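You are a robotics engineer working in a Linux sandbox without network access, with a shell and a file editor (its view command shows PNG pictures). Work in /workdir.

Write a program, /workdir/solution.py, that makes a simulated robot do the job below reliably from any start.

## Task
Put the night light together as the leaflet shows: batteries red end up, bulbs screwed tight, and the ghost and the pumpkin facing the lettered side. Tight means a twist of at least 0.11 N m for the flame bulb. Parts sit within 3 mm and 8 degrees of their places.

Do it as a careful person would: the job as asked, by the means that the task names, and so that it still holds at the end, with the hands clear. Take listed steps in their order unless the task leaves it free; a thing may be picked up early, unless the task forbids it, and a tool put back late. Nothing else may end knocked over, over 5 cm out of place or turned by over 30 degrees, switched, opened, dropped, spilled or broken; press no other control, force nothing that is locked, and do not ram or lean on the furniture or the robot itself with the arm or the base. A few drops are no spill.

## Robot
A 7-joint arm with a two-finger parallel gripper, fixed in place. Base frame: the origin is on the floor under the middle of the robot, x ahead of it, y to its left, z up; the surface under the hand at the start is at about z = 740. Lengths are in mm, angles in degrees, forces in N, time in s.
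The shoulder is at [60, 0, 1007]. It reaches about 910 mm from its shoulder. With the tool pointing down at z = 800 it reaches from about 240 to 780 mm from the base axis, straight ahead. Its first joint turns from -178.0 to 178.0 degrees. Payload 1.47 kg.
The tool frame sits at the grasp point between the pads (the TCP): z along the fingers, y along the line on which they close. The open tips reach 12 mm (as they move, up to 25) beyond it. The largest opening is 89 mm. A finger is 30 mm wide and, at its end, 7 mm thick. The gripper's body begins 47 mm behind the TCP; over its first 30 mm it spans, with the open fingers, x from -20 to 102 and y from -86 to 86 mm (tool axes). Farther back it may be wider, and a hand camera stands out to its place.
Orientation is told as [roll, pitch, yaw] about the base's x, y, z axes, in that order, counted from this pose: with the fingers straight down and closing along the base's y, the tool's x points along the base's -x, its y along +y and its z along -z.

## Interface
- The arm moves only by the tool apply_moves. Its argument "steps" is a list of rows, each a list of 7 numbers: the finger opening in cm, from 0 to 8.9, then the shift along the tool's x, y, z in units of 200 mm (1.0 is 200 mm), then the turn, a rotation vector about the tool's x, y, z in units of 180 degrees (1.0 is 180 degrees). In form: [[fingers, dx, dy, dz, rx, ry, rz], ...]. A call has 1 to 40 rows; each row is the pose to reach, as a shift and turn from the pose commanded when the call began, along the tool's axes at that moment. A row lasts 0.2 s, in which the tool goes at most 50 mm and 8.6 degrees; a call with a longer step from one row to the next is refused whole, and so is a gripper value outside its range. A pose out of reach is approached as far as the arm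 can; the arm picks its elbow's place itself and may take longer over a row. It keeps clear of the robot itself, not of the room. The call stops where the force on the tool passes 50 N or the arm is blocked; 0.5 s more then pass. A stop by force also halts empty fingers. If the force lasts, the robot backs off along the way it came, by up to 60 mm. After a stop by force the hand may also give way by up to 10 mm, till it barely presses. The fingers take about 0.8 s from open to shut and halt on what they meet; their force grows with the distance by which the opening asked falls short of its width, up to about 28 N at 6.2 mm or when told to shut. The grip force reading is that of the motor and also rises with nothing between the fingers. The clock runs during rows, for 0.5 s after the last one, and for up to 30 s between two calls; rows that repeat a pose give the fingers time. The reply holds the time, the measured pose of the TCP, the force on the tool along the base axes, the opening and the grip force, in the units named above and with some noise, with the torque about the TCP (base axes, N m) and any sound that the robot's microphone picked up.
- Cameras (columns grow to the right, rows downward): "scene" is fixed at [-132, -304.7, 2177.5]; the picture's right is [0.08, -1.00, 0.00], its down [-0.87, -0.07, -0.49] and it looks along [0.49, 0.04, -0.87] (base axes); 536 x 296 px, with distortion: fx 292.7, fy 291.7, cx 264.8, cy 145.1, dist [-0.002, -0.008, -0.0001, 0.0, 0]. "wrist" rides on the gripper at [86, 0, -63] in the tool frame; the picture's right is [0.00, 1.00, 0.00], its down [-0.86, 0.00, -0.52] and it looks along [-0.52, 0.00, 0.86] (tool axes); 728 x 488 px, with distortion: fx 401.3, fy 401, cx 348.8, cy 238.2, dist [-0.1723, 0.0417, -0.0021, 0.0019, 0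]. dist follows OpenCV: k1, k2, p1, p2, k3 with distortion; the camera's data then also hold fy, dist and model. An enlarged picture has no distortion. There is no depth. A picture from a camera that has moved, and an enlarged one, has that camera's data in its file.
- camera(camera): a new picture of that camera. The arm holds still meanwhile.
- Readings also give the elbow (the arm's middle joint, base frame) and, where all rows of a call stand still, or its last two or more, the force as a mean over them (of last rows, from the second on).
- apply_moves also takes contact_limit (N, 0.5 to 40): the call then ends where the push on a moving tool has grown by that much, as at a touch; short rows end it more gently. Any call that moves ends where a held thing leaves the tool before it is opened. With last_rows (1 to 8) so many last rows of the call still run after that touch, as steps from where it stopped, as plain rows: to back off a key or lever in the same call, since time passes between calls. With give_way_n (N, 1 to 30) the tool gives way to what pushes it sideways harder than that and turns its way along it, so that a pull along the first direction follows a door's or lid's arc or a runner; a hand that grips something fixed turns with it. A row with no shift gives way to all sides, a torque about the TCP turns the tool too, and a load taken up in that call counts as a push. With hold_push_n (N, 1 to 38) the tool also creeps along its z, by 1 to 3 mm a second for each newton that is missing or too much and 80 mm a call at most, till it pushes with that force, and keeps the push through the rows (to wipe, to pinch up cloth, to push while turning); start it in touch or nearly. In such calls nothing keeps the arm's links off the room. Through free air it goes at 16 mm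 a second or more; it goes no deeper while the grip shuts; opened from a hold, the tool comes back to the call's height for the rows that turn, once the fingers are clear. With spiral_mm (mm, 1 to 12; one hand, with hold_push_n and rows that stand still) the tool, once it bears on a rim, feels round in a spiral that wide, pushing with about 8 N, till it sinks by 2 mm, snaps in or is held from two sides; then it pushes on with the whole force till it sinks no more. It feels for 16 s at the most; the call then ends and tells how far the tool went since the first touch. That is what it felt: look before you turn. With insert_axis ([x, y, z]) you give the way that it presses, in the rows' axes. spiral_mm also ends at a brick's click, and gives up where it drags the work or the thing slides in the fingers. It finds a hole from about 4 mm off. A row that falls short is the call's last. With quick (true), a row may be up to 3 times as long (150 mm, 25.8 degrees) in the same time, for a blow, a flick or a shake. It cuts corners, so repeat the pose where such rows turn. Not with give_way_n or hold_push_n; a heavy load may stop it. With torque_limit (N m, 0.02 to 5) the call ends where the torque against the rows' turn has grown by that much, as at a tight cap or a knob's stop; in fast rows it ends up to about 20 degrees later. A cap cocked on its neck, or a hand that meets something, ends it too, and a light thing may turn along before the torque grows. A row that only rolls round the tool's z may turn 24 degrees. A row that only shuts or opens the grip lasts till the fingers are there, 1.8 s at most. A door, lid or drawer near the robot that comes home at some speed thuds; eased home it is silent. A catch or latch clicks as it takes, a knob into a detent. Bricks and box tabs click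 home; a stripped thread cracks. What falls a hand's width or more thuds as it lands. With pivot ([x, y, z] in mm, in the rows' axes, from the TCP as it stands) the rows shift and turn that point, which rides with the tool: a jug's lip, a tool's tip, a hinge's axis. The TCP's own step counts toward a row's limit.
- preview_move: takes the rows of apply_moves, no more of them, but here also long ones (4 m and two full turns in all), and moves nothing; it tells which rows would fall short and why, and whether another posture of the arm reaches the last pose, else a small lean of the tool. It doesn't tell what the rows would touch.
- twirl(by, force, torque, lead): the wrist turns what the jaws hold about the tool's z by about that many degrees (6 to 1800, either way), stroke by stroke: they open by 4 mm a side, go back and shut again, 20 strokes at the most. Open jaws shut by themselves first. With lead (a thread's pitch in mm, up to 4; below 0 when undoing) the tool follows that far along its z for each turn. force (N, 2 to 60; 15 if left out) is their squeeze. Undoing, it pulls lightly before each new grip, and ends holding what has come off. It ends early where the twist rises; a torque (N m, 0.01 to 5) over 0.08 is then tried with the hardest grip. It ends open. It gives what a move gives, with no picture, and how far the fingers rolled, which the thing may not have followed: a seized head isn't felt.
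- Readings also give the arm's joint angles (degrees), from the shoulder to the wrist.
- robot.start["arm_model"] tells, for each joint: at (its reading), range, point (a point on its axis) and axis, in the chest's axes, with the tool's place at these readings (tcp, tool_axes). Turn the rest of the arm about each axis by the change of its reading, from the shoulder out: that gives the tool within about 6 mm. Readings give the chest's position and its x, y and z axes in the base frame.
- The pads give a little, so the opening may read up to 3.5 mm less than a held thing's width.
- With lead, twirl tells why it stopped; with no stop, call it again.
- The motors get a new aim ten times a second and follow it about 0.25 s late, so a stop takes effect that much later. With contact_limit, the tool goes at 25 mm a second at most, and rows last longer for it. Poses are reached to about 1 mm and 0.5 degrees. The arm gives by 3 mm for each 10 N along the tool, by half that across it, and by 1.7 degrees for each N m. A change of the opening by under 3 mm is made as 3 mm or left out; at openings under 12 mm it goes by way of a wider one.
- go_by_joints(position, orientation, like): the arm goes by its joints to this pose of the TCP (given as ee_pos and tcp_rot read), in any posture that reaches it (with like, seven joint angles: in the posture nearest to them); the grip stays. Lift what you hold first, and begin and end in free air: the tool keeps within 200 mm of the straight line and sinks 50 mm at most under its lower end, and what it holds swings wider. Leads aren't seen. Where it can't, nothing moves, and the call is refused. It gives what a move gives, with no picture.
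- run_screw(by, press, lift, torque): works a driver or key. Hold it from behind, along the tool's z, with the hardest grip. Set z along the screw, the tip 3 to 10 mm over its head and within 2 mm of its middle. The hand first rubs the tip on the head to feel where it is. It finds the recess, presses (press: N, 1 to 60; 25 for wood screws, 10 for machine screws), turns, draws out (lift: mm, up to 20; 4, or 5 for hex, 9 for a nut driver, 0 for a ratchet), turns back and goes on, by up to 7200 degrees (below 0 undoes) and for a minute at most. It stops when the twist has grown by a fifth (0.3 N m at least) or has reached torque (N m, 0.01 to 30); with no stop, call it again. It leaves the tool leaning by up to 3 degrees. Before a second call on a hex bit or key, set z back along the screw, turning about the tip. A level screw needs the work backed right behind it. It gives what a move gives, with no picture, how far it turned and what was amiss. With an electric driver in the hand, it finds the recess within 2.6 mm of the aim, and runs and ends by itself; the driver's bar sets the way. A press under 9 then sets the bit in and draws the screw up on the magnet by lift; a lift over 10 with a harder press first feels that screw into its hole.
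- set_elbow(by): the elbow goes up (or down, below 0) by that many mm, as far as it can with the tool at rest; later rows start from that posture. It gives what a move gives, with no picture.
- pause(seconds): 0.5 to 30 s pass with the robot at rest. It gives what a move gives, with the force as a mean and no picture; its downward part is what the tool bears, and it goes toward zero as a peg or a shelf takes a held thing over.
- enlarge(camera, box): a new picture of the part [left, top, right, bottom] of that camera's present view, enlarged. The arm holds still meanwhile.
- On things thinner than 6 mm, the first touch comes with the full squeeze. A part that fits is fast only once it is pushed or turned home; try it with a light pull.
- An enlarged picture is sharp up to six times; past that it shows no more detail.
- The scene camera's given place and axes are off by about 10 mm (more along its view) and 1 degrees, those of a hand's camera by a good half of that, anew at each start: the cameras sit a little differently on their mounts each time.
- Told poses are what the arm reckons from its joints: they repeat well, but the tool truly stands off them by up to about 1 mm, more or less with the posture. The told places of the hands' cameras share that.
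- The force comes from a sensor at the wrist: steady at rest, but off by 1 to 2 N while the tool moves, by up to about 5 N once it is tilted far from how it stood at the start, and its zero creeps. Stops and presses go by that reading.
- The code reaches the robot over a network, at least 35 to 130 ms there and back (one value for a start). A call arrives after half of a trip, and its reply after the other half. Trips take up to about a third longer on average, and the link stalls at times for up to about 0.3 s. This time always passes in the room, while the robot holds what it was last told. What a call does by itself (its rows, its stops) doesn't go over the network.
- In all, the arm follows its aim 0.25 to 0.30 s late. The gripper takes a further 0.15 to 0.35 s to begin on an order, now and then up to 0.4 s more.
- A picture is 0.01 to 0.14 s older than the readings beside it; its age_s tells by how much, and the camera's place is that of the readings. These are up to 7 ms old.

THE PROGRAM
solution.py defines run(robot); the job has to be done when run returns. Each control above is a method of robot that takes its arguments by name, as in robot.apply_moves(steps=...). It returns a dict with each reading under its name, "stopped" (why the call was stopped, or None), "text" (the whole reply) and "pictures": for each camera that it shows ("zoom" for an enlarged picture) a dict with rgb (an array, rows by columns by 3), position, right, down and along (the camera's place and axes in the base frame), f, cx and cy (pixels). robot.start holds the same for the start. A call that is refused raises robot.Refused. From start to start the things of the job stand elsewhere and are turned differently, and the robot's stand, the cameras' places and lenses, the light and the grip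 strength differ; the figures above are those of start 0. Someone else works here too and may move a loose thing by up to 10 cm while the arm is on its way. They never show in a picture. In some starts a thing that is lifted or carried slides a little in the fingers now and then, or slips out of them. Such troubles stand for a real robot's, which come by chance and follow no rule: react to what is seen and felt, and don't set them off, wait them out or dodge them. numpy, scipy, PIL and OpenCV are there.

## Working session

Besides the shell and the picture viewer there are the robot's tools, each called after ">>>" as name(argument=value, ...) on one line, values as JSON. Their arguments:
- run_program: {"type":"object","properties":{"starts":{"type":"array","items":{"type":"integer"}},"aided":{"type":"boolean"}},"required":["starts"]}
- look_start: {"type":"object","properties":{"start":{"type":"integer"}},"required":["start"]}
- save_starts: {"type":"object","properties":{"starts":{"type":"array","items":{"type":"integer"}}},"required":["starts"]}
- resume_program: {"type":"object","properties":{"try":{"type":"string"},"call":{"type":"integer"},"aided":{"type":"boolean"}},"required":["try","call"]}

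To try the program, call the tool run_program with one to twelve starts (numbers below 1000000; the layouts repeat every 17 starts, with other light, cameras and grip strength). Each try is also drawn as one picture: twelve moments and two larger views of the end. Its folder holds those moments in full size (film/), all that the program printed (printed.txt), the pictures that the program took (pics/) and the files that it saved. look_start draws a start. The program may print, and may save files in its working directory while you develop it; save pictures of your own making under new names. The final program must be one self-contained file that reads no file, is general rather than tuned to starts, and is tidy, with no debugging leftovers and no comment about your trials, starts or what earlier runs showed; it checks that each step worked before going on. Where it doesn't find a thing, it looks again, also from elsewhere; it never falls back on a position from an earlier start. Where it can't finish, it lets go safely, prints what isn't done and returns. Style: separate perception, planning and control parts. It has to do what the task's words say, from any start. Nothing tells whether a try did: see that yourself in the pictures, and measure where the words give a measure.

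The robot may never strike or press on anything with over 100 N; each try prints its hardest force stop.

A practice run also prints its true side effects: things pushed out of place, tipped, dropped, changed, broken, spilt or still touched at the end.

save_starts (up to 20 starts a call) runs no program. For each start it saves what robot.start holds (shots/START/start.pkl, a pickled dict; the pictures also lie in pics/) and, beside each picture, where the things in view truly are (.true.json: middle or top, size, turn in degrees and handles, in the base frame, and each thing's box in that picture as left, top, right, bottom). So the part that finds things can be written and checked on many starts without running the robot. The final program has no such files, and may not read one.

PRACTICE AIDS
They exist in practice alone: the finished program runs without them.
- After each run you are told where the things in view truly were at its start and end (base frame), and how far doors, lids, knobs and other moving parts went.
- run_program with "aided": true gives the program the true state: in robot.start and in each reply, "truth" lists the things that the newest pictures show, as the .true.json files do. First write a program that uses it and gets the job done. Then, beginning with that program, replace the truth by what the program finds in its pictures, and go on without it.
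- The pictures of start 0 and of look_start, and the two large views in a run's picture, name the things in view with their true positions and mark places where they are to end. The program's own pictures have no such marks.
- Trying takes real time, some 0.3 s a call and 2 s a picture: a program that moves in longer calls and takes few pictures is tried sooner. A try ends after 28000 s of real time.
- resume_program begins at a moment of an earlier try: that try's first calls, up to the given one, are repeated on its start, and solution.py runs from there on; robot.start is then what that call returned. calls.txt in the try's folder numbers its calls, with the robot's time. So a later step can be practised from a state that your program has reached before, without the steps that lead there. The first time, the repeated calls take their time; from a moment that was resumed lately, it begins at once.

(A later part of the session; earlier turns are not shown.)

```bash
cd /workdir; cat dev/mk.sh dev/xlib.py dev/tools.py dev/e5lib.py dev/e8.py dev/mont.py
```

```text
#!/bin/bash
cd /workdir; cat src/*.py dev/xlib.py "$@" > solution.py; python3 -m py_compile solution.py
import pickle
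np.set_printoptions(suppress=True,precision=2,linewidth=170)
LOG=[]
def keep(tag,v,**k):
    v._contrast=None
    LOG.append((tag,{a:(b.__dict__ if isinstance(b,Pose) else b) for a,b in v.__dict__.items()},k)); return v
def dump(): pickle.dump(LOG,open('log.pkl','wb'))
def show(H,t=''):
    l=H.reply
    print(t,'t',l['clock'],l['ee_pos'],l['tcp_rot'],'F',l['ft_force'],'T',l['ft_torque'],'op',l['opening'],l['grasp_force'],'STOP' if l['stopped'] else '',(l['stopped'] or '')[:110],{k:v for k,v in l.items() if 'stopped' not in k and k not in ('clock','ee_pos','tcp_rot','ft_force','ft_torque','opening','grasp_force','stopped','text','truth','pictures','joint angles','elbow','chest position','chest axes',"joints allow a turn about the tool's z of")} or '')
def down(yaw,phi=0): return turn(UP,yaw)@turn(EY,-phi)@TOOL_DOWN
def fly(H,pose,z=960):
    a=H.pose; hi=Pose([*pose.p[:2],max(z,pose.p[2])],pose.R)
    if a.p[2]<z: H.move(Pose([*a.p[:2],z],a.R))
    Q,s=H.model.solve([hi])
    if not np.isfinite(s[0]): print('no ik',hi.p); return False
    r=H.go_by_joints(hi,Q[0])
    if r: print('gbj',r); return False
    if hi.p[2]>pose.p[2]: H.move(pose)
    return True
def cube(c,r): return np.array(c)+r*np.array([[i,j,k] for i in(-1,1) for j in(-1,1) for k in(-1,1)])
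MOUNT=Pose([86,0,-63],Rotation.from_euler('xyz',[-31.14,0,90],degrees=True).as_matrix())
def viewpose(X,az,el,dist):
    a=np.cos(np.radians(el))*level(az)-np.sin(np.radians(el))*UP; r=level(az+90)
    return Pose(np.array(X)-dist*a,np.array([r,np.cross(a,r),a]).T)@MOUNT.inverse()
def scene(H,X,size=45):
    p=H.robot.start['pictures']['scene']; d=np.array(X)-p['position']; u=p['f']*(d@p['right'])/(d@p['along'])+p['cx']; v=p['f']*(d@p['down'])/(d@p['along'])+p['cy']
    H.robot.enlarge(camera='scene',box=[int(u-size*1.8),int(v-size),int(u+size*1.8),int(v+size)])
def truth(H,name): return [(t['centre'],t['yaw'],t['tilt']) for t in H.reply['truth'] if name in t['name']]
import sys,glob,pickle,os
np_src=''.join(open(f).read() for f in sorted(glob.glob('/workdir/src/*.py')))
exec(compile(np_src,'solution_src','exec'))
np.set_printoptions(suppress=True,precision=2,linewidth=170)
def draw(view,body,pose,others=(),im=None,col=(255,0,255),sc=1):
    im=cv2.resize(view.rgb,None,fx=sc,fy=sc) if im is None else im
    e=Edges(view,body,pose,others,1.0)
    if len(e.points)==0: return im
    g,w=e.match(pose,0.4)
    for u,gg,ww in zip(view.project(e.start),g,w):
        ok=abs(gg)<max(.45,e.pixel) and ww>.05
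        cv2.circle(im,tuple(int(x) for x in ((u+.5)*sc-.5)*16),int(16*1.3),col if ok else (0,255,255),-1,cv2.LINE_AA,4)
    return im
def mont(ims,cols,sc=1,out='/tmp/a.png',size=(728,488)):
    w,h=int(size[0]*sc),int(size[1]*sc); W=np.zeros((h*((len(ims)+cols-1)//cols),w*cols,3),np.uint8)
    for i,im in enumerate(ims):
        k=min(w/im.shape[1],h/im.shape[0]); im=cv2.resize(im,(int(im.shape[1]*k),int(im.shape[0]*k)),interpolation=cv2.INTER_AREA)
        W[i//cols*h:i//cols*h+im.shape[0],i%cols*w:i%cols*w+im.shape[1]]=im
    cv2.imwrite(out,W[...,::-1])
def load(run):
    out=[]
    for tag,d,k in pickle.load(open(glob.glob(f'/workdir/runs/{run}*/log.pkl')[0],'rb')):
        v=View.__new__(View); v.__dict__={a:(Pose(b['p'],b['R']) if isinstance(b,dict) and 'R' in b else b) for a,b in d.items()}; out.append((tag,v,k))
    return out
def grasp(psi,phi,h,d,w):
    e=level(psi); z=-np.cos(np.radians(phi))*UP+np.sin(np.radians(phi))*e; y=level(psi+90)
    return Pose(h*UP+(d-tip_depth(w))*z,np.array([np.cross(y,z),y,z]).T)
def rest(z): return lambda p:np.r_[p.axis[:2]*2000,(p.p[2]-z)/1.5]
def inhand(H,g0):
    T=H.pose
    def prior(p):
        l=T.inverse()@p; return np.r_[(l.p-g0.p)/[3,1,3],(l.axis-g0.axis)/[.1,.02,.1]]
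    return prior
def setup(robot):
    H=Hand(robot); S=Pose([548,-240,746],turn(UP,82)); V=[]
    c=S([0,0,100])
    for P in (Pose(c+[-40,0,130],down(10)),Pose(c+[0,0,100],down(80)),Pose(c+[-20,0,180],down(150,-25)),Pose(c+[0,0,100],down(-170)),Pose(c+[0,0,130],down(-90,-20))):
        if fly(H,P,980): V.append(keep('cal',H.look()))
    H.mount_error=calibrate(V)
    for v in V: v.camera=v.told@H.mount_error
    S,q=fit_outline(V,STAND_BODY,S,up); print(H.mount_error.p,turn_vector(H.mount_error.R),S.p,heading(S.R[:,0]),q)
    return H,S
up=lambda p:p.axis[:2]*2000
def pick(H,kind,P,g,w,prior):
    b=[(SHAPES[kind],Pose())]; T=P@g
    fly(H,T.shifted([0,0,60]),950); H.set_fingers(w+16)
    v=keep(kind+'_hover',H.look_at(cube(P(SHAPES[kind].middle),26))); P2,q=fit_outline([v],b,P,prior); print(kind,'fit',P2.p,P2.axis,round(q,2))
    P2=Pose(P2.p,swing(P.axis,P2.axis)@P.R); T=P2@g
    H.move(T.shifted([0,0,60]),T,step=20); show(H,'down'); H.set_fingers(w-8); show(H,'shut')
    held=H.pose.inverse()@P2
    H.move(H.pose.shifted([0,0,70]),step=20); show(H,'lift')
    v=keep(kind+'_held',H.look_at(cube((H.pose@held)(SHAPES[kind].middle),26)),held=held.__dict__)
    P3,q=fit_outline([v],b,H.pose@held,inhand(H,held),spans=(3,1.5,.8)); h2=H.pose.inverse()@P3; print(' held',held.p,held.axis,'->',h2.p,h2.axis,round(q,2))
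    return Pose(h2.p,swing(held.axis,h2.axis)@held.R)
def over(H,kind,held,S,i,spin,gap=12):
    top=S(TUBE_TOPS[i]); goal=Pose(top+[0,0,gap],turn(UP,spin)); 
    fly(H,goal@held.inverse(),1000)
    v=keep(kind+'_over',H.look_at(np.r_[cube(top+[0,0,-10],20),cube(goal(SHAPES[kind].middle),24)]))
    P3,q=fit_outline([v],[(SHAPES[kind],Pose())],H.pose@held,inhand(H,held),[(TUBE,Pose(top))],spans=(2,1.5,.8))
    tp,q2=fit_outline([v],[(TUBE,Pose())],Pose(top),lambda p:np.r_[p.axis[:2]*2000,(p.p-top)/1.5],[(SHAPES[kind],P3)],spans=(2,1.5,.8))
    print(' over',P3.p-goal.p,P3.axis,round(q,2),'tube',tp.p-top,round(q2,2))
    T=H.pose.turned(swing(P3.axis,UP),P3.p).shifted(tp.p+[0,0,3]-P3.p); H.move(T); print(' err',H.pose.p-T.p)
    return T.shifted([0,0,-3])
def lower(H,T,depth,step=2,lim=4):
    r=H.move(T.shifted([0,0,-depth]),step=step,contact_limit=lim); show(H,' lower %.1f'%(T.p[2]-H.pose.p[2]))
def away(H,w):
    H.set_fingers(w+8); H.move(H.pose.shifted([0,0,75]),step=20)

def resumed(robot,n):
    now=robot.start; st=pickle.load(open(f'/workdir/shots/{n}/start.pkl','rb'))
    class Rb:
        start=st; Refused=robot.Refused
        def __getattr__(s,k): return getattr(robot,k)
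    H=Hand(Rb()); H.reply=robot.pause(seconds=0.5); H.asked_opening=H.opening
    return H
def travel(H,PL,goal):
    way,q=PL.route(H.pose,H.joints,goal,H.opening,np.zeros((0,3)))
    r=H.move(*way)
    if r or np.abs(H.joints-q).max()>30:
        if r: print('short',r[:30],np.round(H.joints),np.round(q))
        r=H.go_by_joints(way[-1],q)
        if r: print('gbj',r)
    r=H.move(goal)
    if r: print('fail',r)
def run(robot):
    H=Hand(robot); W=World(); PL=Planner(H.model,W,H.told_mount); TR={}
    def see(tag,v=None):
        v=v or H.look(); keep(tag,v); return v
    views=[keep('first',H.present_view())]
    mat,whole=find_mat(views)
    for k in range(4):
        T=PL.overview(mat.p,H.joints,520)
        if k==0:
            H.move(H.pose.shifted([0,0,max(0,1090-H.pose.p[2])])); r=H.go_by_joints(T,H.model.solve([T])[0][0])
            if r: print('first',r); travel(H,PL,T)
        else: travel(H,PL,T)
        views.append(see('find')); mat,whole=find_mat(views)
        if whole: break
    W.mat=mat; print('mat',k,mat.p,round(heading(mat.R[:,0]),1),whole)
    for u in (-390,-130,130,390):
        travel(H,PL,PL.overview(mat([u,0,0]),H.joints)); see('survey'); H.reply=robot.pause(seconds=.5)
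        for t in H.reply['truth']: TR[(t['name'],*np.round(np.array(t['centre'])/15))]=t
    T=list(TR.values()); LOG.append(('truth',{},{'t':T}))
    s=[t for t in T if 'stand' in t['name']][0]; W.stand=Pose([*s['centre'][:2],746],turn(UP,s['yaw']))
    c=W.stand([0,0,110]); az=heading(c-H.model.shoulder)
    for dy,ph,z,back in ((35,0,150,40),(110,0,110,0),(180,-25,190,20),(250,0,110,0),(290,-20,140,0)):
        o=[Pose(c+z*UP-(back+b)*level(az),down(az+dy+e,ph)) for b in (0,30,60) for e in (0,15,-15)]
        P=PL.best_free(o,np.arange(9)*.1,H.joints)
        if P is None: print('nocal',dy); continue
        travel(H,PL,P); see('cal')
    rng=np.random.default_rng(0); done=set()
    for t in T:
        if t['name'] in done or t['name'].split()[-1] in('stand','board','leaflet'): continue
        done.add(t['name']); X=np.array(t['centre'])
        az=t['yaw']+90+rng.uniform(-30,30) if 'shade' in t['name'] else None
        P=PL.close_view(X,H.joints,az,45,230) or PL.close_view(X,H.joints,None,45,230)
        if P is None: print('noview',t['name']); continue
        travel(H,PL,P); keep('close',H.look_at(cube(X,36)),t=t)
    dump()
import sys,glob
from PIL import Image
out=sys.argv[1]; cols=int(sys.argv[2]); sc=float(sys.argv[3]); fs=sys.argv[4:]
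w,h=int(728*sc),int(488*sc)
W=Image.new('RGB',(w*cols,h*((len(fs)+cols-1)//cols)))
for i,f in enumerate(fs):
    im=Image.open(f).convert('RGB'); k=min(w/im.width,h/im.height); im=im.resize((int(im.width*k),int(im.height*k)),Image.LANCZOS)
    W.paste(im,((i%cols)*w,(i//cols)*h))
W.save(out)
```

```bash
cd /workdir; ls runs/011_start0/pics runs/011_start3/pics; cat runs/011_start0/printed.txt; python3 dev/mont.py /tmp/a.png 3 0.8 $(ls runs/011_start0/pics/*.png | head -18); python3 dev/mont.py /tmp/b.png 3 0.8 $(ls runs/011_start3/pics/*.png | head -18)
```

```text
runs/011_start0/pics:
000_scene.json
000_scene.png
000_wrist.json
000_wrist.png
004_wrist.json
004_wrist.png
009_wrist.json
009_wrist.png
014_wrist.json
014_wrist.png
020_wrist.json
020_wrist.png
025_wrist.json
025_wrist.png
031_wrist.json
031_wrist.png
035_wrist.json
035_wrist.png
039_wrist.json
039_wrist.png
042_wrist.json
042_wrist.png
046_wrist.json
046_wrist.png
049_zoom.json
049_zoom.png
053_zoom.json
053_zoom.png
060_zoom.json
060_zoom.png
064_zoom.json
064_zoom.png
068_zoom.json
068_zoom.png
071_zoom.json
071_zoom.png

runs/011_start3/pics:
000_scene.json
000_scene.png
000_wrist.json
000_wrist.png
007_wrist.json
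007_wrist.png
012_wrist.json
012_wrist.png
018_wrist.json
018_wrist.png
024_wrist.json
024_wrist.png
029_wrist.json
029_wrist.png
035_wrist.json
035_wrist.png
039_wrist.json
039_wrist.png
042_wrist.json
042_wrist.png
046_wrist.json
046_wrist.png
049_wrist.json
049_wrist.png
053_zoom.json
053_zoom.png
056_zoom.json
056_zoom.png
060_zoom.json
060_zoom.png
064_zoom.json
064_zoom.png
070_zoom.json
070_zoom.png
074_zoom.json
074_zoom.png
mat 0 [506.02 207.57 746.  ] -45.7 True
```

View /tmp/a.png

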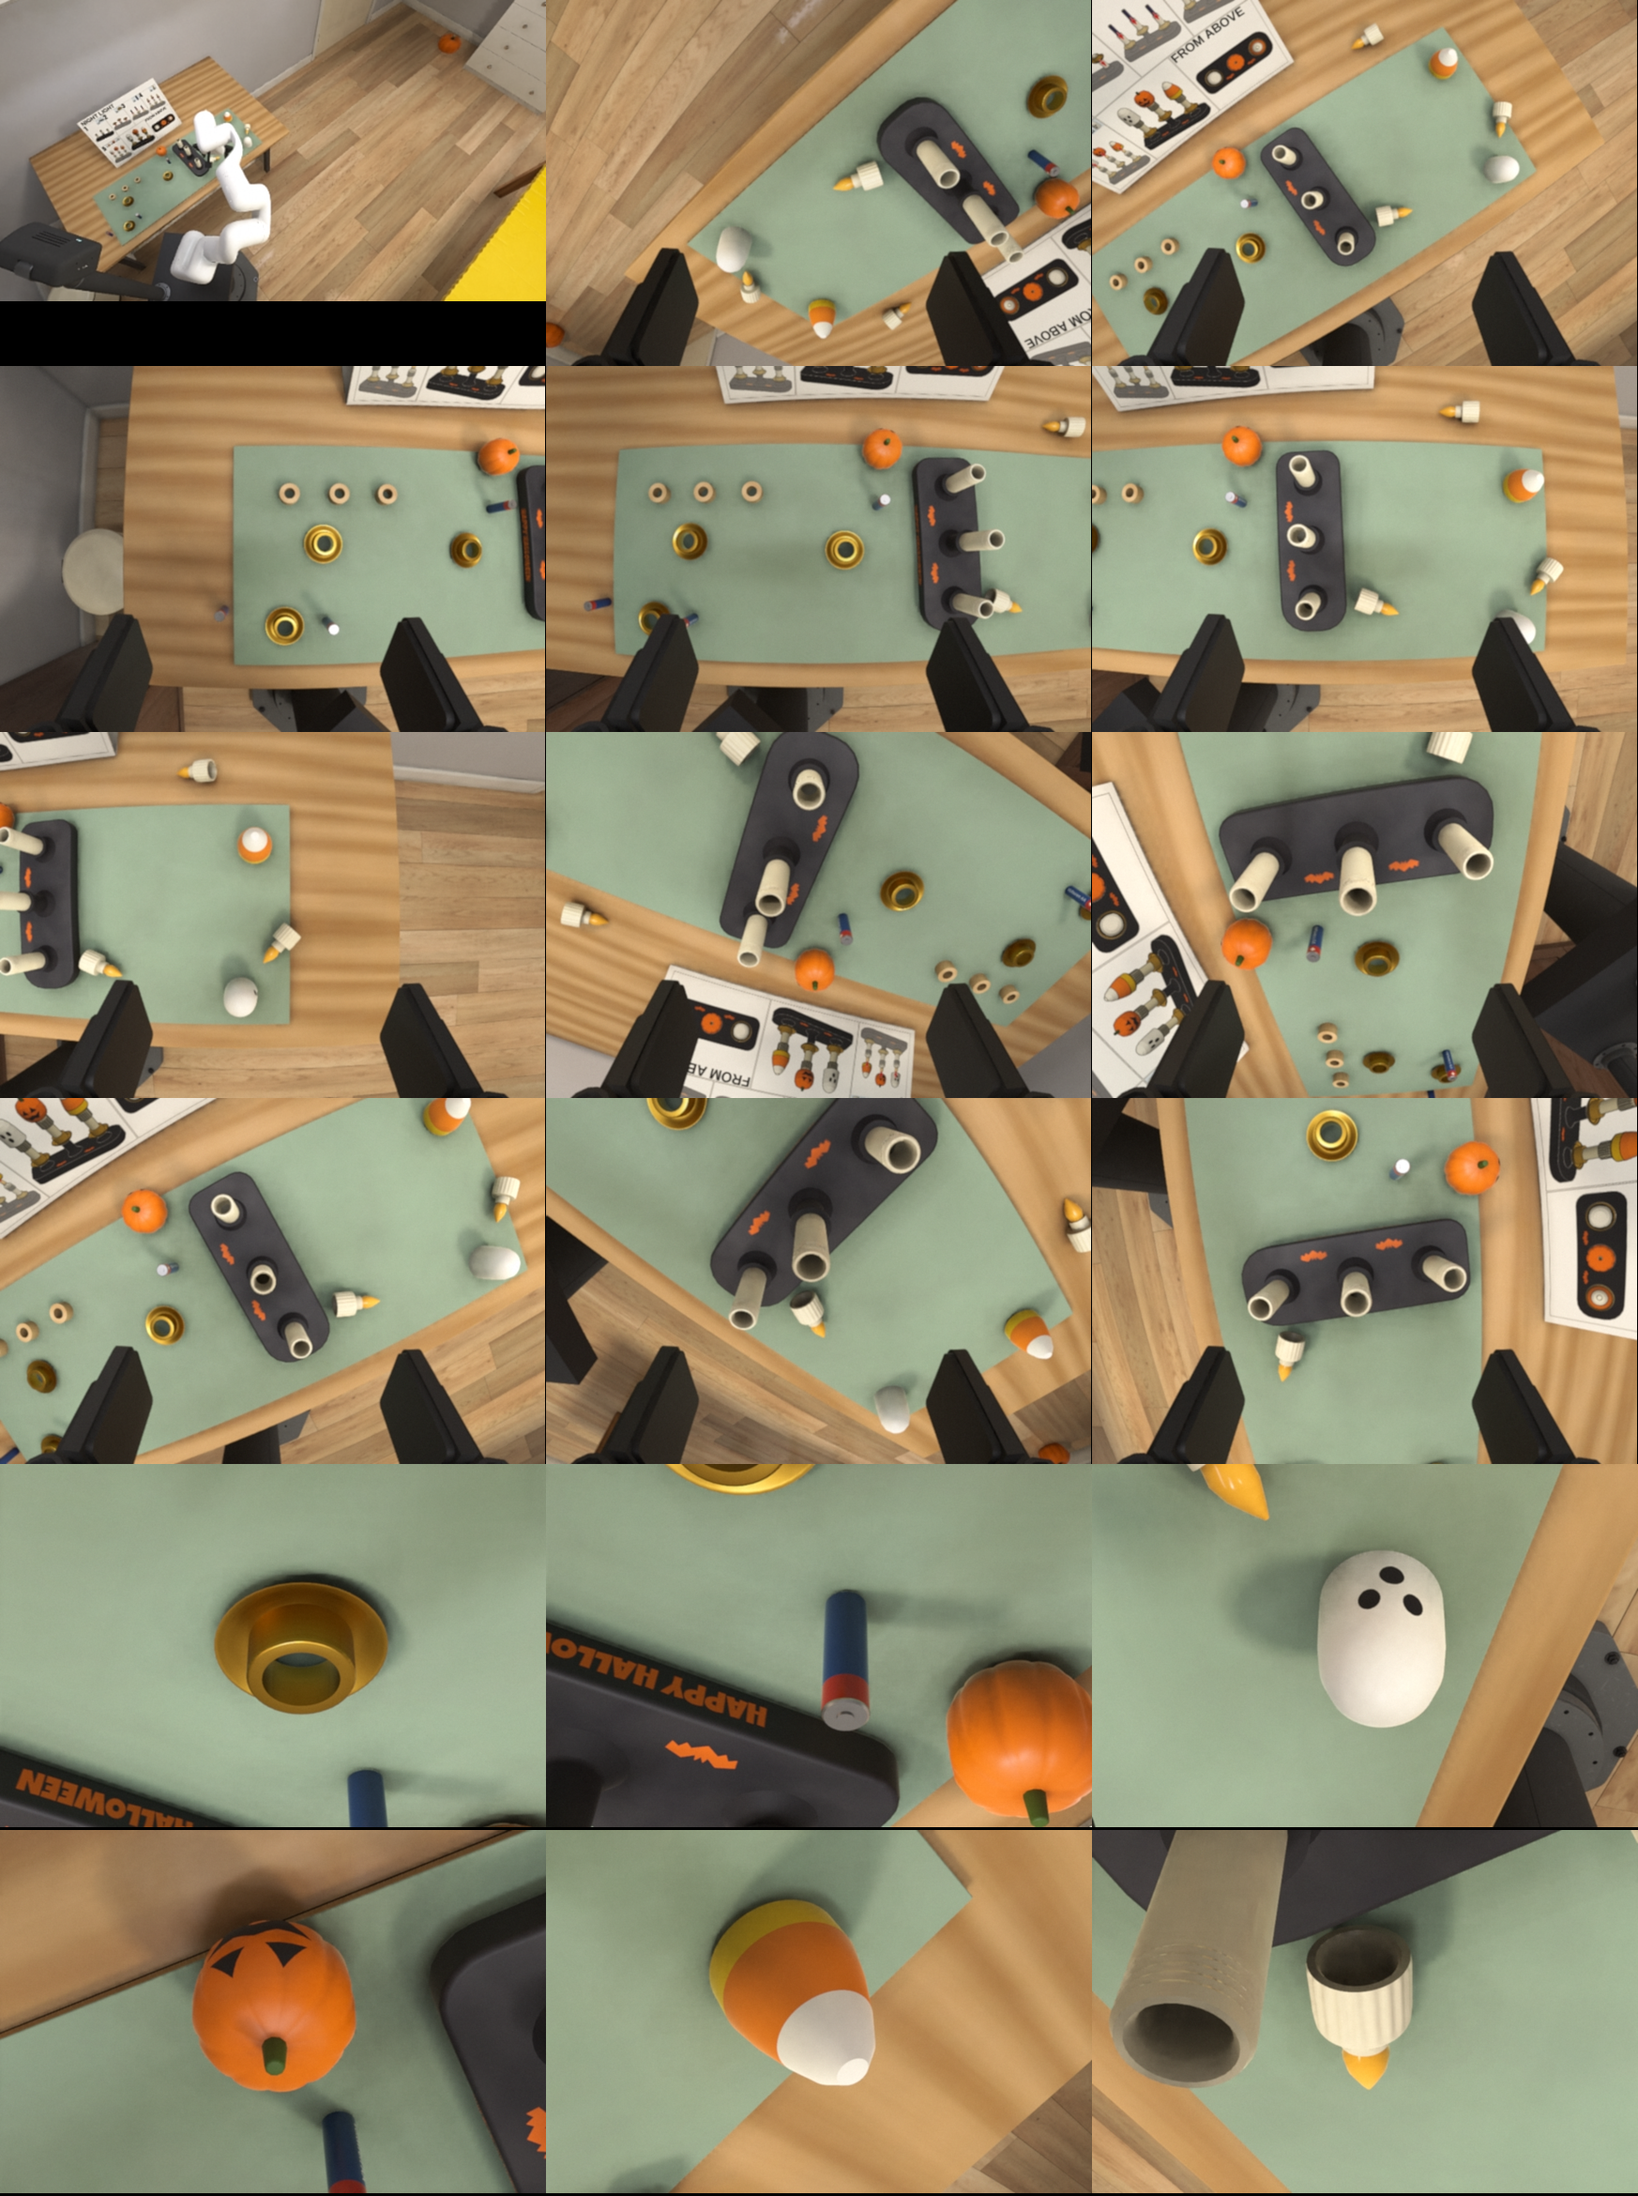

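View /tmp/b.png

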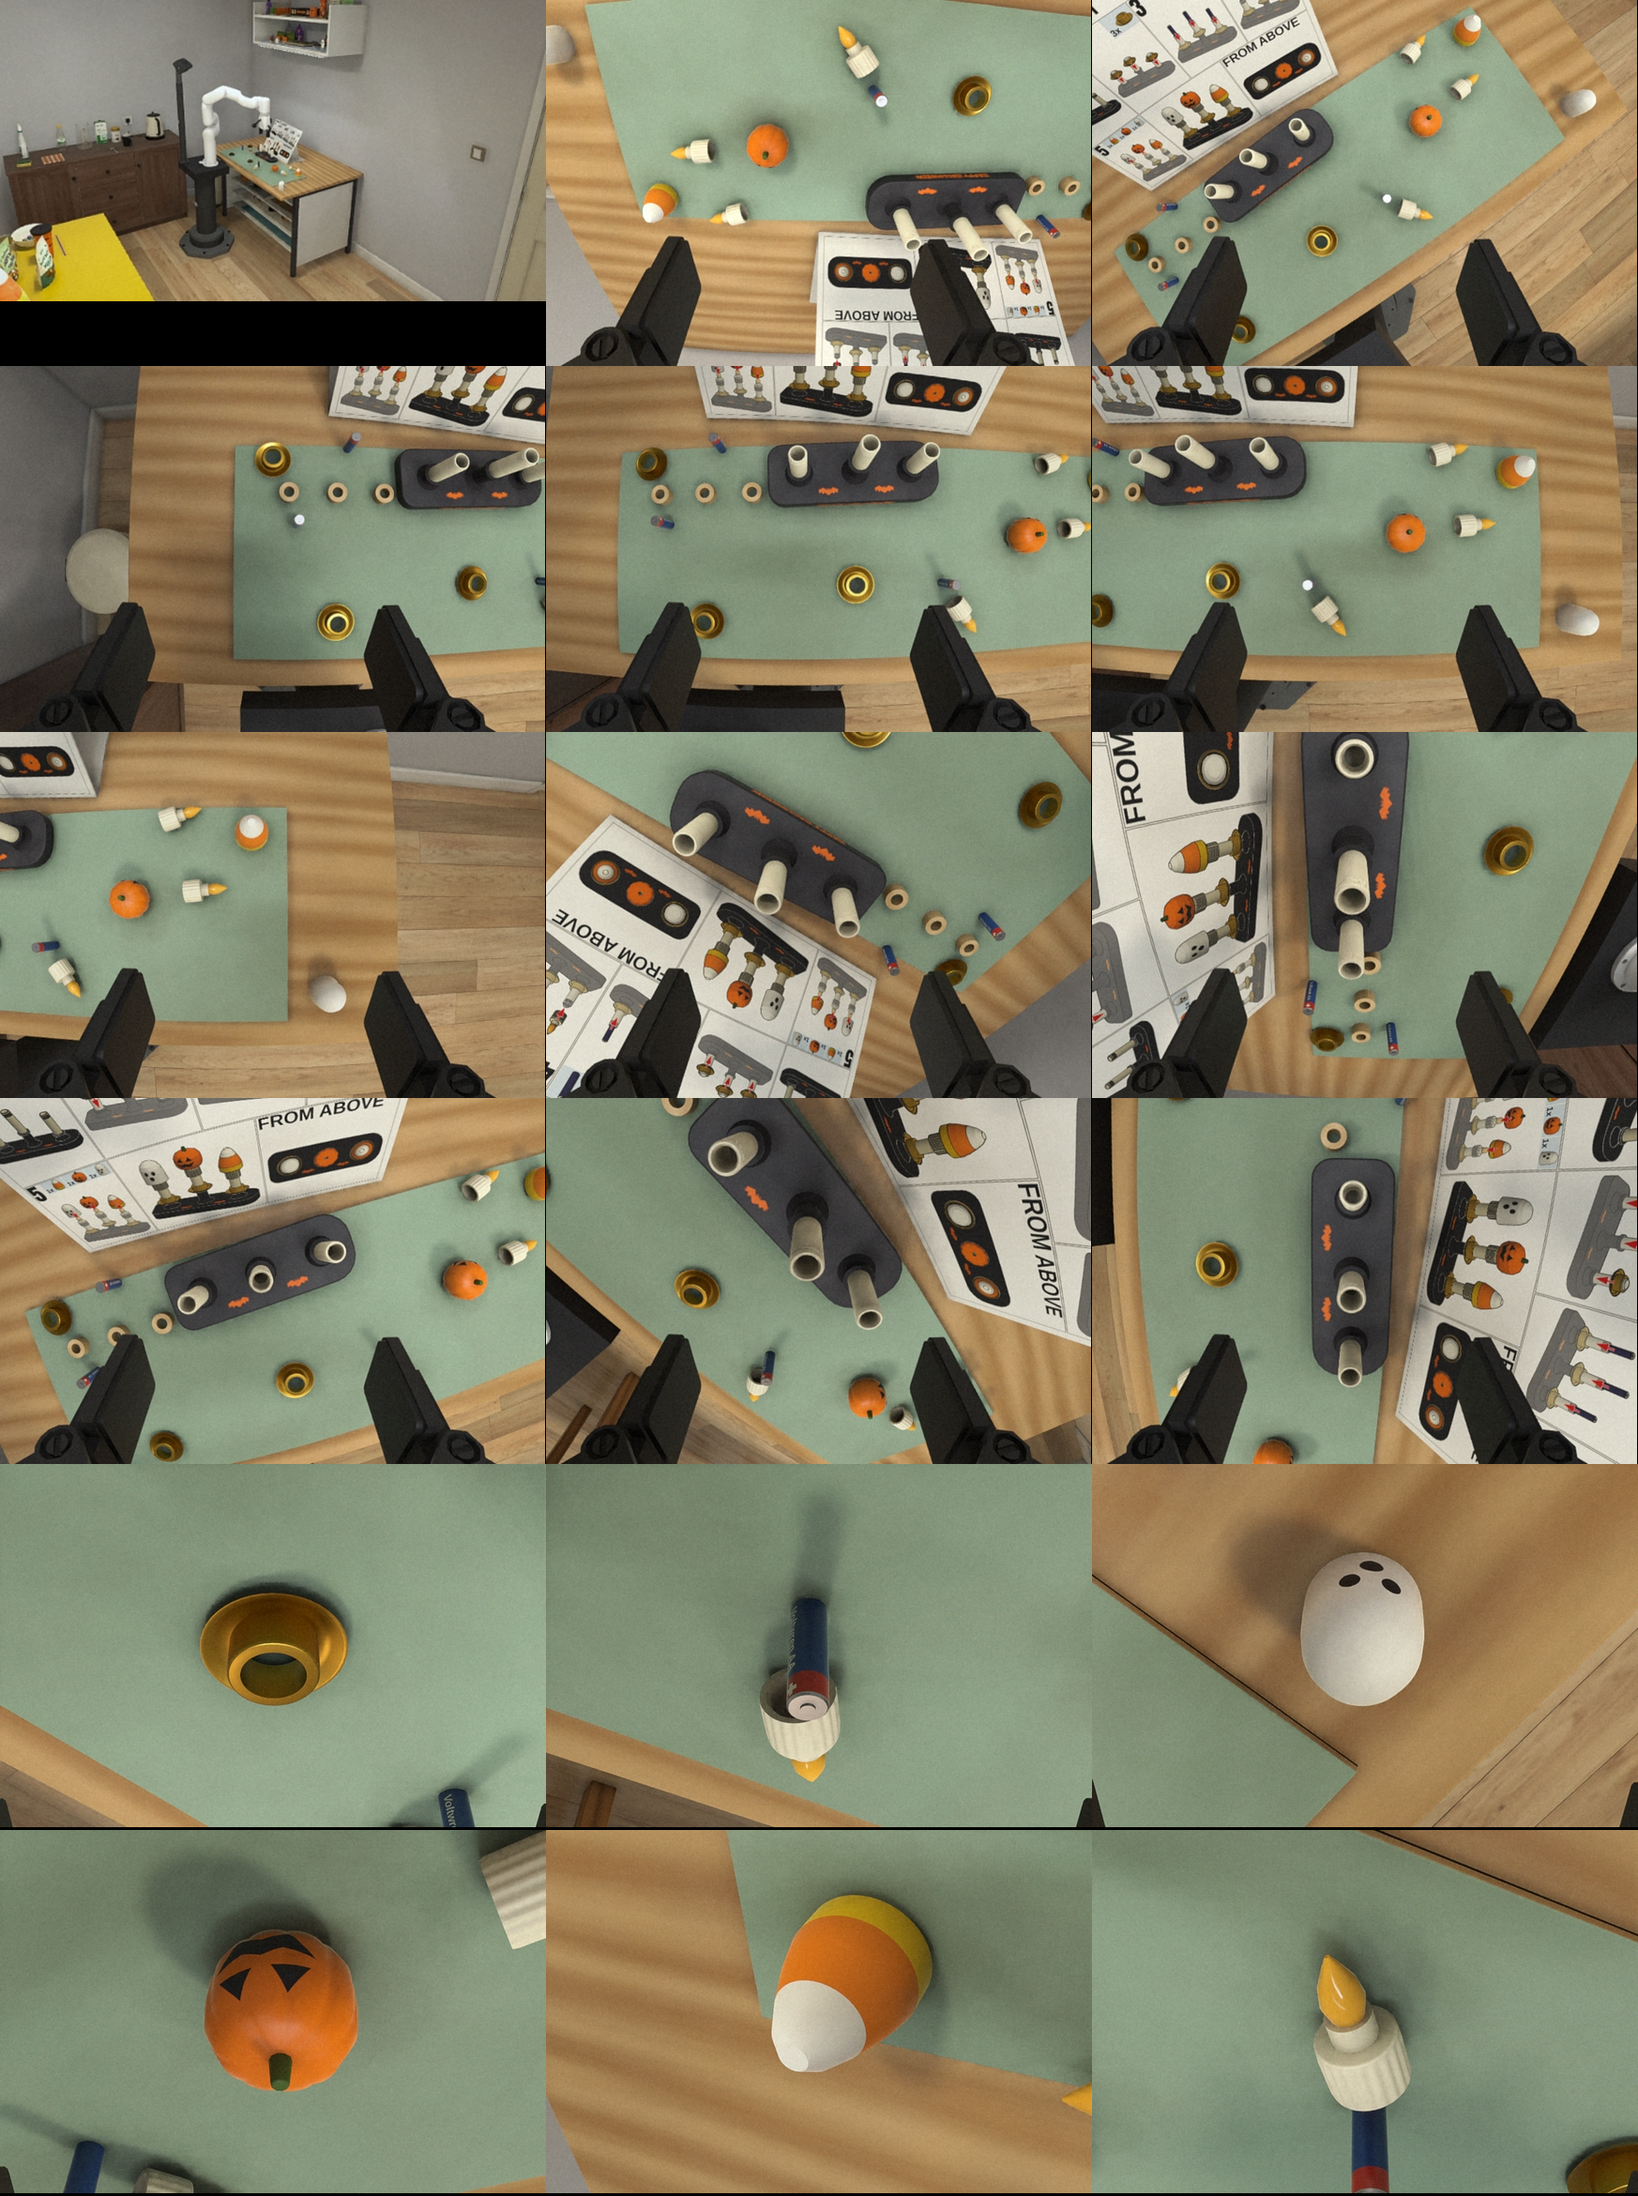

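>>> run_program(starts=[1,4,5,7,11,12,14,15,16], aided=true)

```text
start 1: the program ran to its end; ended at 91 s after 59 calls; force stops 0; side effects: none; picture: runs/012_start1/film.png
truly, at the start (base frame, mm): candle stand middle [564.0, 317.0, 809.0], turned -28.0 degrees; drip collar middle [412.0, 265.0, 755.0], turned -167.0 degrees; battery middle [295.0, 292.0, 771.0], turned 1.0 degrees; drip collar middle [373.0, 589.0, 755.0], turned -29.0 degrees; battery middle [280.0, 423.0, 771.0], turned 50.0 degrees; drip collar middle [222.0, 527.0, 755.0], turned -107.0 degrees; battery middle [158.0, 455.0, 771.0], turned -116.0 degrees; ghost shade middle [911.0, -88.0, 770.0], turned -112.0 degrees; pumpkin shade middle [535.0, 101.0, 774.0], turned 64.0 degrees; candy corn shade middle [611.0, -28.0, 777.0], turned -135.0 degrees; flame bulb middle [689.0, 98.0, 761.0], turned -5.0 degrees; flame bulb middle [679.0, -44.0, 761.0], turned 66.0 degrees; flame bulb middle [820.0, 134.0, 761.0], turned -79.0 degrees; lamp board middle [515.0, 236.0, 751.0], turned -46.0 degrees
truly, at the end (base frame, mm): candle stand middle [564.0, 317.0, 809.0], turned -28.0 degrees; drip collar middle [373.0, 589.0, 755.0], turned -29.0 degrees; battery middle [280.0, 423.0, 771.0], turned 50.0 degrees; drip collar middle [222.0, 527.0, 755.0], turned -107.0 degrees; battery middle [158.0, 455.0, 771.0], turned -116.0 degrees; ghost shade middle [911.0, -88.0, 770.0], turned -112.0 degrees; pumpkin shade middle [535.0, 101.0, 774.0], turned 64.0 degrees; candy corn shade middle [611.0, -28.0, 777.0], turned -135.0 degrees; flame bulb middle [689.0, 98.0, 761.0], turned -5.0 degrees; flame bulb middle [679.0, -44.0, 761.0], turned 66.0 degrees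; flame bulb middle [820.0, 134.0, 761.0], turned -79.0 degrees; lamp board middle [515.0, 236.0, 751.0], turned -46.0 degrees; night light leaflet middle [709.0, 478.0, 873.0], turned -45.0 degrees
mat 0 [515.6  237.52 746.  ] -45.9 True

start 4: the program ran to its end; ended at 76 s after 56 calls; force stops 0; side effects: none; picture: runs/012_start4/film.png
truly, at the start (base frame, mm): candle stand middle [538.0, -147.0, 809.0], turned 100.0 degrees; drip collar middle [375.0, -124.0, 755.0], turned -178.0 degrees; battery middle [622.0, 30.0, 765.0], turned -152.0 degrees; drip collar middle [332.0, 129.0, 755.0], turned 80.0 degrees; battery middle [645.0, 177.0, 747.0], turned -90.0 degrees; drip collar middle [415.0, 263.0, 755.0], turned 159.0 degrees; battery middle [336.0, 255.0, 771.0], turned -103.0 degrees; ghost shade middle [413.0, -423.0, 776.0], turned 126.0 degrees; pumpkin shade middle [363.0, -208.0, 774.0], turned 92.0 degrees; candy corn shade middle [592.0, -435.0, 777.0], turned 158.0 degrees; flame bulb middle [455.0, -330.0, 761.0], turned 37.0 degrees; flame bulb middle [631.0, -508.0, 755.0], turned -153.0 degrees; flame bulb middle [586.0, -577.0, 761.0], turned -158.0 degrees
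truly, at the end (base frame, mm): candle stand middle [538.0, -147.0, 809.0], turned 100.0 degrees; drip collar middle [375.0, -124.0, 755.0], turned -178.0 degrees; battery middle [645.0, 177.0, 747.0], turned -90.0 degrees; drip collar middle [415.0, 263.0, 755.0], turned 159.0 degrees; battery middle [336.0, 255.0, 771.0], turned -103.0 degrees; ghost shade middle [413.0, -423.0, 776.0], turned 126.0 degrees; pumpkin shade middle [363.0, -208.0, 774.0], turned 92.0 degrees; candy corn shade middle [592.0, -435.0, 777.0], turned 158.0 degrees; flame bulb middle [455.0, -330.0, 761.0], turned 37.0 degrees; flame bulb middle [631.0, -508.0, 755.0], turned -153.0 degrees; flame bulb middle [586.0, -577.0, 761.0], turned -158.0 degrees; lamp board middle [449.0, -160.0, 751.0], turned -90.0 degrees; night light leaflet middle [756.0, -232.0, 873.0], turned -89.0 degrees
mat 0 [ 453.27 -164.73  746.  ] -89.1 True

start 5: the program ran to its end; ended at 86 s after 61 calls; force stops 0; side effects: none; picture: runs/012_start5/film.png
truly, at the start (base frame, mm): candle stand middle [509.0, -110.0, 809.0], turned -90.0 degrees; drip collar middle [388.0, 98.0, 755.0], turned 58.0 degrees; battery middle [575.0, 91.0, 771.0], turned -115.0 degrees; drip collar middle [593.0, 269.0, 755.0], turned 125.0 degrees; drip collar middle [355.0, 275.0, 755.0], turned 165.0 degrees; battery middle [389.0, 345.0, 765.0], turned -80.0 degrees; ghost shade middle [433.0, -369.0, 776.0], turned 59.0 degrees; pumpkin shade middle [414.0, -164.0, 774.0], turned -30.0 degrees; candy corn shade middle [554.0, -427.0, 777.0], turned -54.0 degrees; flame bulb middle [486.0, -278.0, 761.0], turned 7.0 degrees; flame bulb middle [436.0, -571.0, 755.0], turned 146.0 degrees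; flame bulb middle [633.0, -529.0, 755.0], turned 108.0 degrees; lamp board middle [449.0, -110.0, 751.0], turned -90.0 degrees
truly, at the end (base frame, mm): candle stand middle [509.0, -110.0, 809.0], turned -90.0 degrees; drip collar middle [388.0, 98.0, 755.0], turned 58.0 degrees; drip collar middle [593.0, 269.0, 755.0], turned 125.0 degrees; drip collar middle [355.0, 275.0, 755.0], turned 165.0 degrees; battery middle [389.0, 345.0, 765.0], turned -80.0 degrees; ghost shade middle [433.0, -369.0, 776.0], turned 59.0 degrees; pumpkin shade middle [414.0, -164.0, 774.0], turned -30.0 degrees; candy corn shade middle [554.0, -427.0, 777.0], turned -54.0 degrees; flame bulb middle [486.0, -278.0, 761.0], turned 7.0 degrees; flame bulb middle [633.0, -529.0, 755.0], turned 108.0 degrees; lamp board middle [449.0, -110.0, 751.0], turned -90.0 degrees; night light leaflet middle [778.0, -77.0, 873.0], turned -90.0 degrees
first it found no way there; nothing moved
mat 0 [ 448.98 -117.93  746.  ] -90.5 True

start 7: the program ran to its end; ended at 103 s after 62 calls; force stops 0; side effects: none; picture: runs/012_start7/film.png
truly, at the start (base frame, mm): candle stand middle [558.0, -195.0, 809.0], turned -101.0 degrees; drip collar middle [388.0, -75.0, 755.0], turned 84.0 degrees; battery middle [362.0, -17.0, 771.0], turned 125.0 degrees; drip collar middle [396.0, 87.0, 755.0], turned 47.0 degrees; battery middle [591.0, 131.0, 771.0], turned -173.0 degrees; drip collar middle [592.0, 27.0, 755.0], turned -32.0 degrees; battery middle [491.0, 232.0, 765.0], turned -171.0 degrees; ghost shade middle [416.0, -697.0, 770.0], turned -100.0 degrees; pumpkin shade middle [439.0, -341.0, 774.0], turned 135.0 degrees; candy corn shade middle [393.0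, -619.0, 777.0], turned -105.0 degrees; flame bulb middle [362.0, -315.0, 761.0], turned -4.0 degrees; flame bulb middle [611.0, -555.0, 755.0], turned 168.0 degrees; flame bulb middle [357.0, -452.0, 761.0], turned 133.0 degrees; lamp board middle [449.0, -210.0, 751.0], turned -90.0 degrees
truly, at the end (base frame, mm): candle stand middle [558.0, -195.0, 809.0], turned -101.0 degrees; drip collar middle [388.0, -75.0, 755.0], turned 84.0 degrees; battery middle [362.0, -17.0, 771.0], turned 125.0 degrees; drip collar middle [396.0, 87.0, 755.0], turned 47.0 degrees; battery middle [591.0, 131.0, 771.0], turned -173.0 degrees; drip collar middle [592.0, 27.0, 755.0], turned -32.0 degrees; battery middle [491.0, 232.0, 765.0], turned -171.0 degrees; ghost shade middle [416.0, -697.0, 770.0], turned -100.0 degrees; pumpkin shade middle [439.0, -341.0, 774.0], turned 135.0 degrees; candy corn shade middle [393.0, -619.0, 777.0], turned -105.0 degrees; flame bulb middle [362.0, -315.0, 761.0], turned -4.0 degrees; flame bulb middle [611.0, -555.0, 755.0], turned 168.0 degrees; flame bulb middle [357.0, -452.0, 761.0], turned 133.0 degrees; lamp board middle [449.0, -210.0, 751.0], turned -90.0 degrees
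mat 0 [ 446.5 -208.5  746. ] -90.0 True

start 11: the program ran to its end; ended at 86 s after 57 calls; force stops 0; side effects: none; picture: runs/012_start11/film.png
truly, at the start (base frame, mm): candle stand middle [448.0, 352.0, 809.0], turned -53.0 degrees; drip collar middle [380.0, 250.0, 755.0], turned -124.0 degrees; battery middle [544.0, 433.0, 747.0], turned 137.0 degrees; drip collar middle [168.0, 441.0, 755.0], turned 38.0 degrees; battery middle [106.0, 460.0, 771.0], turned 100.0 degrees; drip collar middle [304.0, 634.0, 754.0], turned -120.0 degrees; battery middle [142.0, 610.0, 765.0], turned 138.0 degrees; ghost shade middle [785.0, 54.0, 776.0], turned 53.0 degrees; pumpkin shade middle [496.0, 100.0, 774.0], turned 75.0 degrees; candy corn shade middle [641.0, 1.0, 777.0], turned -134.0 degrees; flame bulb middle [473.0, 194.0, 761.0], turned -6.0 degrees; flame bulb middle [810.0, 169.0, 755.0], turned 16.0 degrees; flame bulb middle [725.0, -95.0, 755.0], turned 180.0 degrees; lamp board middle [431.0, 275.0, 751.0], turned -45.0 degrees; night light leaflet middle [613.0, 546.0, 873.0], turned -53.0 degrees
truly, at the end (base frame, mm): candle stand middle [448.0, 352.0, 809.0], turned -53.0 degrees; drip collar middle [380.0, 250.0, 755.0], turned -124.0 degrees; battery middle [544.0, 433.0, 747.0], turned 137.0 degrees; drip collar middle [168.0, 441.0, 755.0], turned 38.0 degrees; battery middle [106.0, 460.0, 771.0], turned 100.0 degrees; drip collar middle [304.0, 634.0, 754.0], turned -120.0 degrees; battery middle [142.0, 610.0, 765.0], turned 138.0 degrees; ghost shade middle [785.0, 54.0, 776.0], turned 53.0 degrees; pumpkin shade middle [496.0, 100.0, 774.0], turned 75.0 degrees; candy corn shade middle [641.0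, 1.0, 777.0], turned -134.0 degrees; flame bulb middle [473.0, 194.0, 761.0], turned -6.0 degrees; flame bulb middle [810.0, 169.0, 755.0], turned 16.0 degrees; flame bulb middle [725.0, -95.0, 755.0], turned 180.0 degrees; lamp board middle [431.0, 275.0, 751.0], turned -45.0 degrees; night light leaflet middle [613.0, 546.0, 873.0], turned -53.0 degrees
mat 0 [432.25 273.75 746.  ] -45.0 True

start 12: the program ran to its end; ended at 95 s after 60 calls; force stops 0; side effects: none; picture: runs/012_start12/film.png
truly, at the start (base frame, mm): candle stand middle [529.0, 404.0, 809.0], turned 128.0 degrees; drip collar middle [360.0, 323.0, 755.0], turned 153.0 degrees; battery middle [242.0, 388.0, 771.0], turned -7.0 degrees; drip collar middle [227.0, 524.0, 755.0], turned -51.0 degrees; battery middle [194.0, 665.0, 765.0], turned 152.0 degrees; drip collar middle [127.0, 494.0, 755.0], turned -66.0 degrees; battery middle [102.0, 589.0, 765.0], turned -33.0 degrees; ghost shade middle [801.0, 151.0, 776.0], turned 118.0 degrees; pumpkin shade middle [517.0, 138.0, 774.0], turned 101.0 degrees; candy corn shade middle [687.0, 179.0, 777.0], turned 133.0 degrees; flame bulb middle [672.0, 292.0, 761.0], turned -43.0 degrees; flame bulb middle [742.0, 224.0, 761.0], turned -63.0 degrees; flame bulb middle [886.0, 119.0, 761.0], turned 38.0 degrees; lamp board middle [474.0, 310.0, 751.0], turned -44.0 degrees
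truly, at the end (base frame, mm): candle stand middle [529.0, 404.0, 809.0], turned 128.0 degrees; drip collar middle [360.0, 323.0, 755.0], turned 153.0 degrees; battery middle [242.0, 388.0, 771.0], turned -7.0 degrees; drip collar middle [227.0, 524.0, 755.0], turned -51.0 degrees; drip collar middle [127.0, 494.0, 755.0], turned -66.0 degrees; battery middle [102.0, 589.0, 765.0], turned -33.0 degrees; ghost shade middle [801.0, 151.0, 776.0], turned 118.0 degrees; pumpkin shade middle [517.0, 138.0, 774.0], turned 101.0 degrees; candy corn shade middle [687.0, 179.0, 777.0], turned 133.0 degrees; flame bulb middle [672.0, 292.0, 761.0], turned -43.0 degrees; flame bulb middle [742.0, 224.0, 761.0], turned -63.0 degrees; flame bulb middle [886.0, 119.0, 761.0], turned 38.0 degrees; lamp board middle [474.0, 310.0, 751.0], turned -44.0 degrees; night light leaflet middle [710.0, 507.0, 873.0], turned -42.0 degrees
mat 0 [471.13 306.62 746.  ] -44.6 True

start 14: the program ran to its end; ended at 89 s after 57 calls; force stops 0; side effects: none; picture: runs/012_start14/film.png
truly, at the start (base frame, mm): candle stand middle [624.0, 278.0, 809.0], turned 118.0 degrees; drip collar middle [410.0, 381.0, 755.0], turned 177.0 degrees; battery middle [391.0, 253.0, 771.0], turned 46.0 degrees; drip collar middle [332.0, 421.0, 755.0], turned -43.0 degrees; battery middle [145.0, 502.0, 765.0], turned -20.0 degrees; drip collar middle [166.0, 418.0, 755.0], turned 104.0 degrees; battery middle [502.0, 531.0, 747.0], turned 135.0 degrees; ghost shade middle [881.0, 118.0, 776.0], turned -139.0 degrees; pumpkin shade middle [514.0, 127.0, 774.0], turned 26.0 degrees; candy corn shade middle [713.0, 58.0, 777.0], turned -180.0 degrees; flame bulb middle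 [633.0, 95.0, 761.0], turned 79.0 degrees; flame bulb middle [753.0, -117.0, 761.0], turned 11.0 degrees; flame bulb middle [663.0, 3.0, 761.0], turned -55.0 degrees; lamp board middle [542.0, 229.0, 751.0], turned -43.0 degrees
truly, at the end (base frame, mm): candle stand middle [624.0, 278.0, 809.0], turned 118.0 degrees; drip collar middle [410.0, 381.0, 755.0], turned 177.0 degrees; battery middle [391.0, 253.0, 771.0], turned 46.0 degrees; drip collar middle [332.0, 421.0, 755.0], turned -43.0 degrees; battery middle [145.0, 502.0, 765.0], turned -20.0 degrees; drip collar middle [166.0, 418.0, 755.0], turned 104.0 degrees; battery middle [502.0, 531.0, 747.0], turned 135.0 degrees; pumpkin shade middle [514.0, 127.0, 774.0], turned 26.0 degrees; candy corn shade middle [713.0, 58.0, 777.0], turned -180.0 degrees; flame bulb middle [633.0, 95.0, 761.0], turned 79.0 degrees; flame bulb middle [753.0, -117.0, 761.0], turned 11.0 degrees; flame bulb middle [663.0, 3.0, 761.0], turned -55.0 degrees; lamp board middle [542.0, 229.0, 751.0], turned -43.0 degrees; night light leaflet middle [768.0, 458.0, 873.0], turned -46.0 degrees
mat 0 [538.62 231.15 746.  ] -42.6 True

start 15: the program ran to its end; ended at 102 s after 62 calls; force stops 0; side effects: none; picture: runs/012_start15/film.png
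truly, at the start (base frame, mm): candle stand middle [459.0, -210.0, 809.0], turned -90.0 degrees; drip collar middle [328.0, -242.0, 755.0], turned 99.0 degrees; battery middle [594.0, -125.0, 747.0], turned -92.0 degrees; drip collar middle [350.0, 98.0, 755.0], turned 2.0 degrees; battery middle [513.0, 190.0, 771.0], turned -6.0 degrees; drip collar middle [297.0, 183.0, 755.0], turned -23.0 degrees; battery middle [546.0, 138.0, 771.0], turned -19.0 degrees; ghost shade middle [396.0, -635.0, 776.0], turned 165.0 degrees; pumpkin shade middle [292.0, -351.0, 774.0], turned -63.0 degrees; candy corn shade middle [278.0, -588.0, 777.0], turned -49.0 degrees; flame bulb middle [491.0, -442.0, 761.0], turned -31.0 degrees; flame bulb middle [603.0, -555.0, 753.0], turned 69.0 degrees; flame bulb middle [344.0, -539.0, 761.0], turned 76.0 degrees; lamp board middle [399.0, -210.0, 751.0], turned -90.0 degrees
truly, at the end (base frame, mm): candle stand middle [459.0, -210.0, 809.0], turned -90.0 degrees; drip collar middle [328.0, -242.0, 755.0], turned 99.0 degrees; battery middle [594.0, -125.0, 747.0], turned -92.0 degrees; drip collar middle [350.0, 98.0, 755.0], turned 2.0 degrees; battery middle [513.0, 190.0, 771.0], turned -6.0 degrees; drip collar middle [297.0, 183.0, 755.0], turned -23.0 degrees; battery middle [546.0, 138.0, 771.0], turned -19.0 degrees; ghost shade middle [396.0, -635.0, 776.0], turned 165.0 degrees; pumpkin shade middle [292.0, -351.0, 774.0], turned -63.0 degrees; candy corn shade middle [278.0, -588.0, 777.0], turned -49.0 degrees; flame bulb middle [491.0, -442.0, 761.0], turned -31.0 degrees; flame bulb middle [603.0, -555.0, 753.0], turned 69.0 degrees; flame bulb middle [344.0, -539.0, 761.0], turned 76.0 degrees
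first it found no way there; nothing moved
mat 0 [ 397. -210.  746.] -90.0 True

start 16: the program ran to its end; ended at 97 s after 63 calls; force stops 0; side effects: none; picture: runs/012_start16/film.png
truly, at the start (base frame, mm): candle stand middle [367.0, 424.0, 809.0], turned -45.0 degrees; drip collar middle [189.0, 419.0, 755.0], turned 22.0 degrees; battery middle [361.0, 569.0, 771.0], turned -169.0 degrees; drip collar middle [66.0, 475.0, 755.0], turned 158.0 degrees; battery middle [175.0, 692.0, 771.0], turned -32.0 degrees; drip collar middle [154.0, 786.0, 754.0], turned 137.0 degrees; battery middle [168.0, 600.0, 771.0], turned -68.0 degrees; ghost shade middle [590.0, 233.0, 776.0], turned 74.0 degrees; pumpkin shade middle [271.0, 320.0, 774.0], turned 0.0 degrees; candy corn shade middle [540.0, 103.0, 777.0], turned -169.0 degrees; flame bulb middle [534.0, 272.0, 761.0], turned 152.0 degrees; flame bulb middle [726.0, 261.0, 753.0], turned 1.0 degrees; lamp board middle [325.0, 381.0, 751.0], turned -45.0 degrees; night light leaflet middle [499.0, 614.0, 873.0], turned -43.0 degrees
truly, at the end (base frame, mm): candle stand middle [367.0, 424.0, 809.0], turned -45.0 degrees; drip collar middle [189.0, 419.0, 755.0], turned 22.0 degrees; battery middle [361.0, 569.0, 771.0], turned -169.0 degrees; drip collar middle [66.0, 475.0, 755.0], turned 158.0 degrees; battery middle [175.0, 692.0, 771.0], turned -32.0 degrees; drip collar middle [154.0, 786.0, 754.0], turned 137.0 degrees; battery middle [168.0, 600.0, 771.0], turned -68.0 degrees; ghost shade middle [590.0, 233.0, 776.0], turned 74.0 degrees; pumpkin shade middle [271.0, 320.0, 774.0], turned 0.0 degrees; candy corn shade middle [540.0, 103.0, 777.0], turned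 -169.0 degrees; flame bulb middle [534.0, 272.0, 761.0], turned 152.0 degrees; flame bulb middle [671.0, 48.0, 755.0], turned 43.0 degrees; flame bulb middle [726.0, 261.0, 753.0], turned 1.0 degrees; lamp board middle [325.0, 381.0, 751.0], turned -45.0 degrees; night light leaflet middle [499.0, 614.0, 873.0], turned -43.0 degrees
mat 0 [316.75 387.75 746.  ] -45.0 True
```

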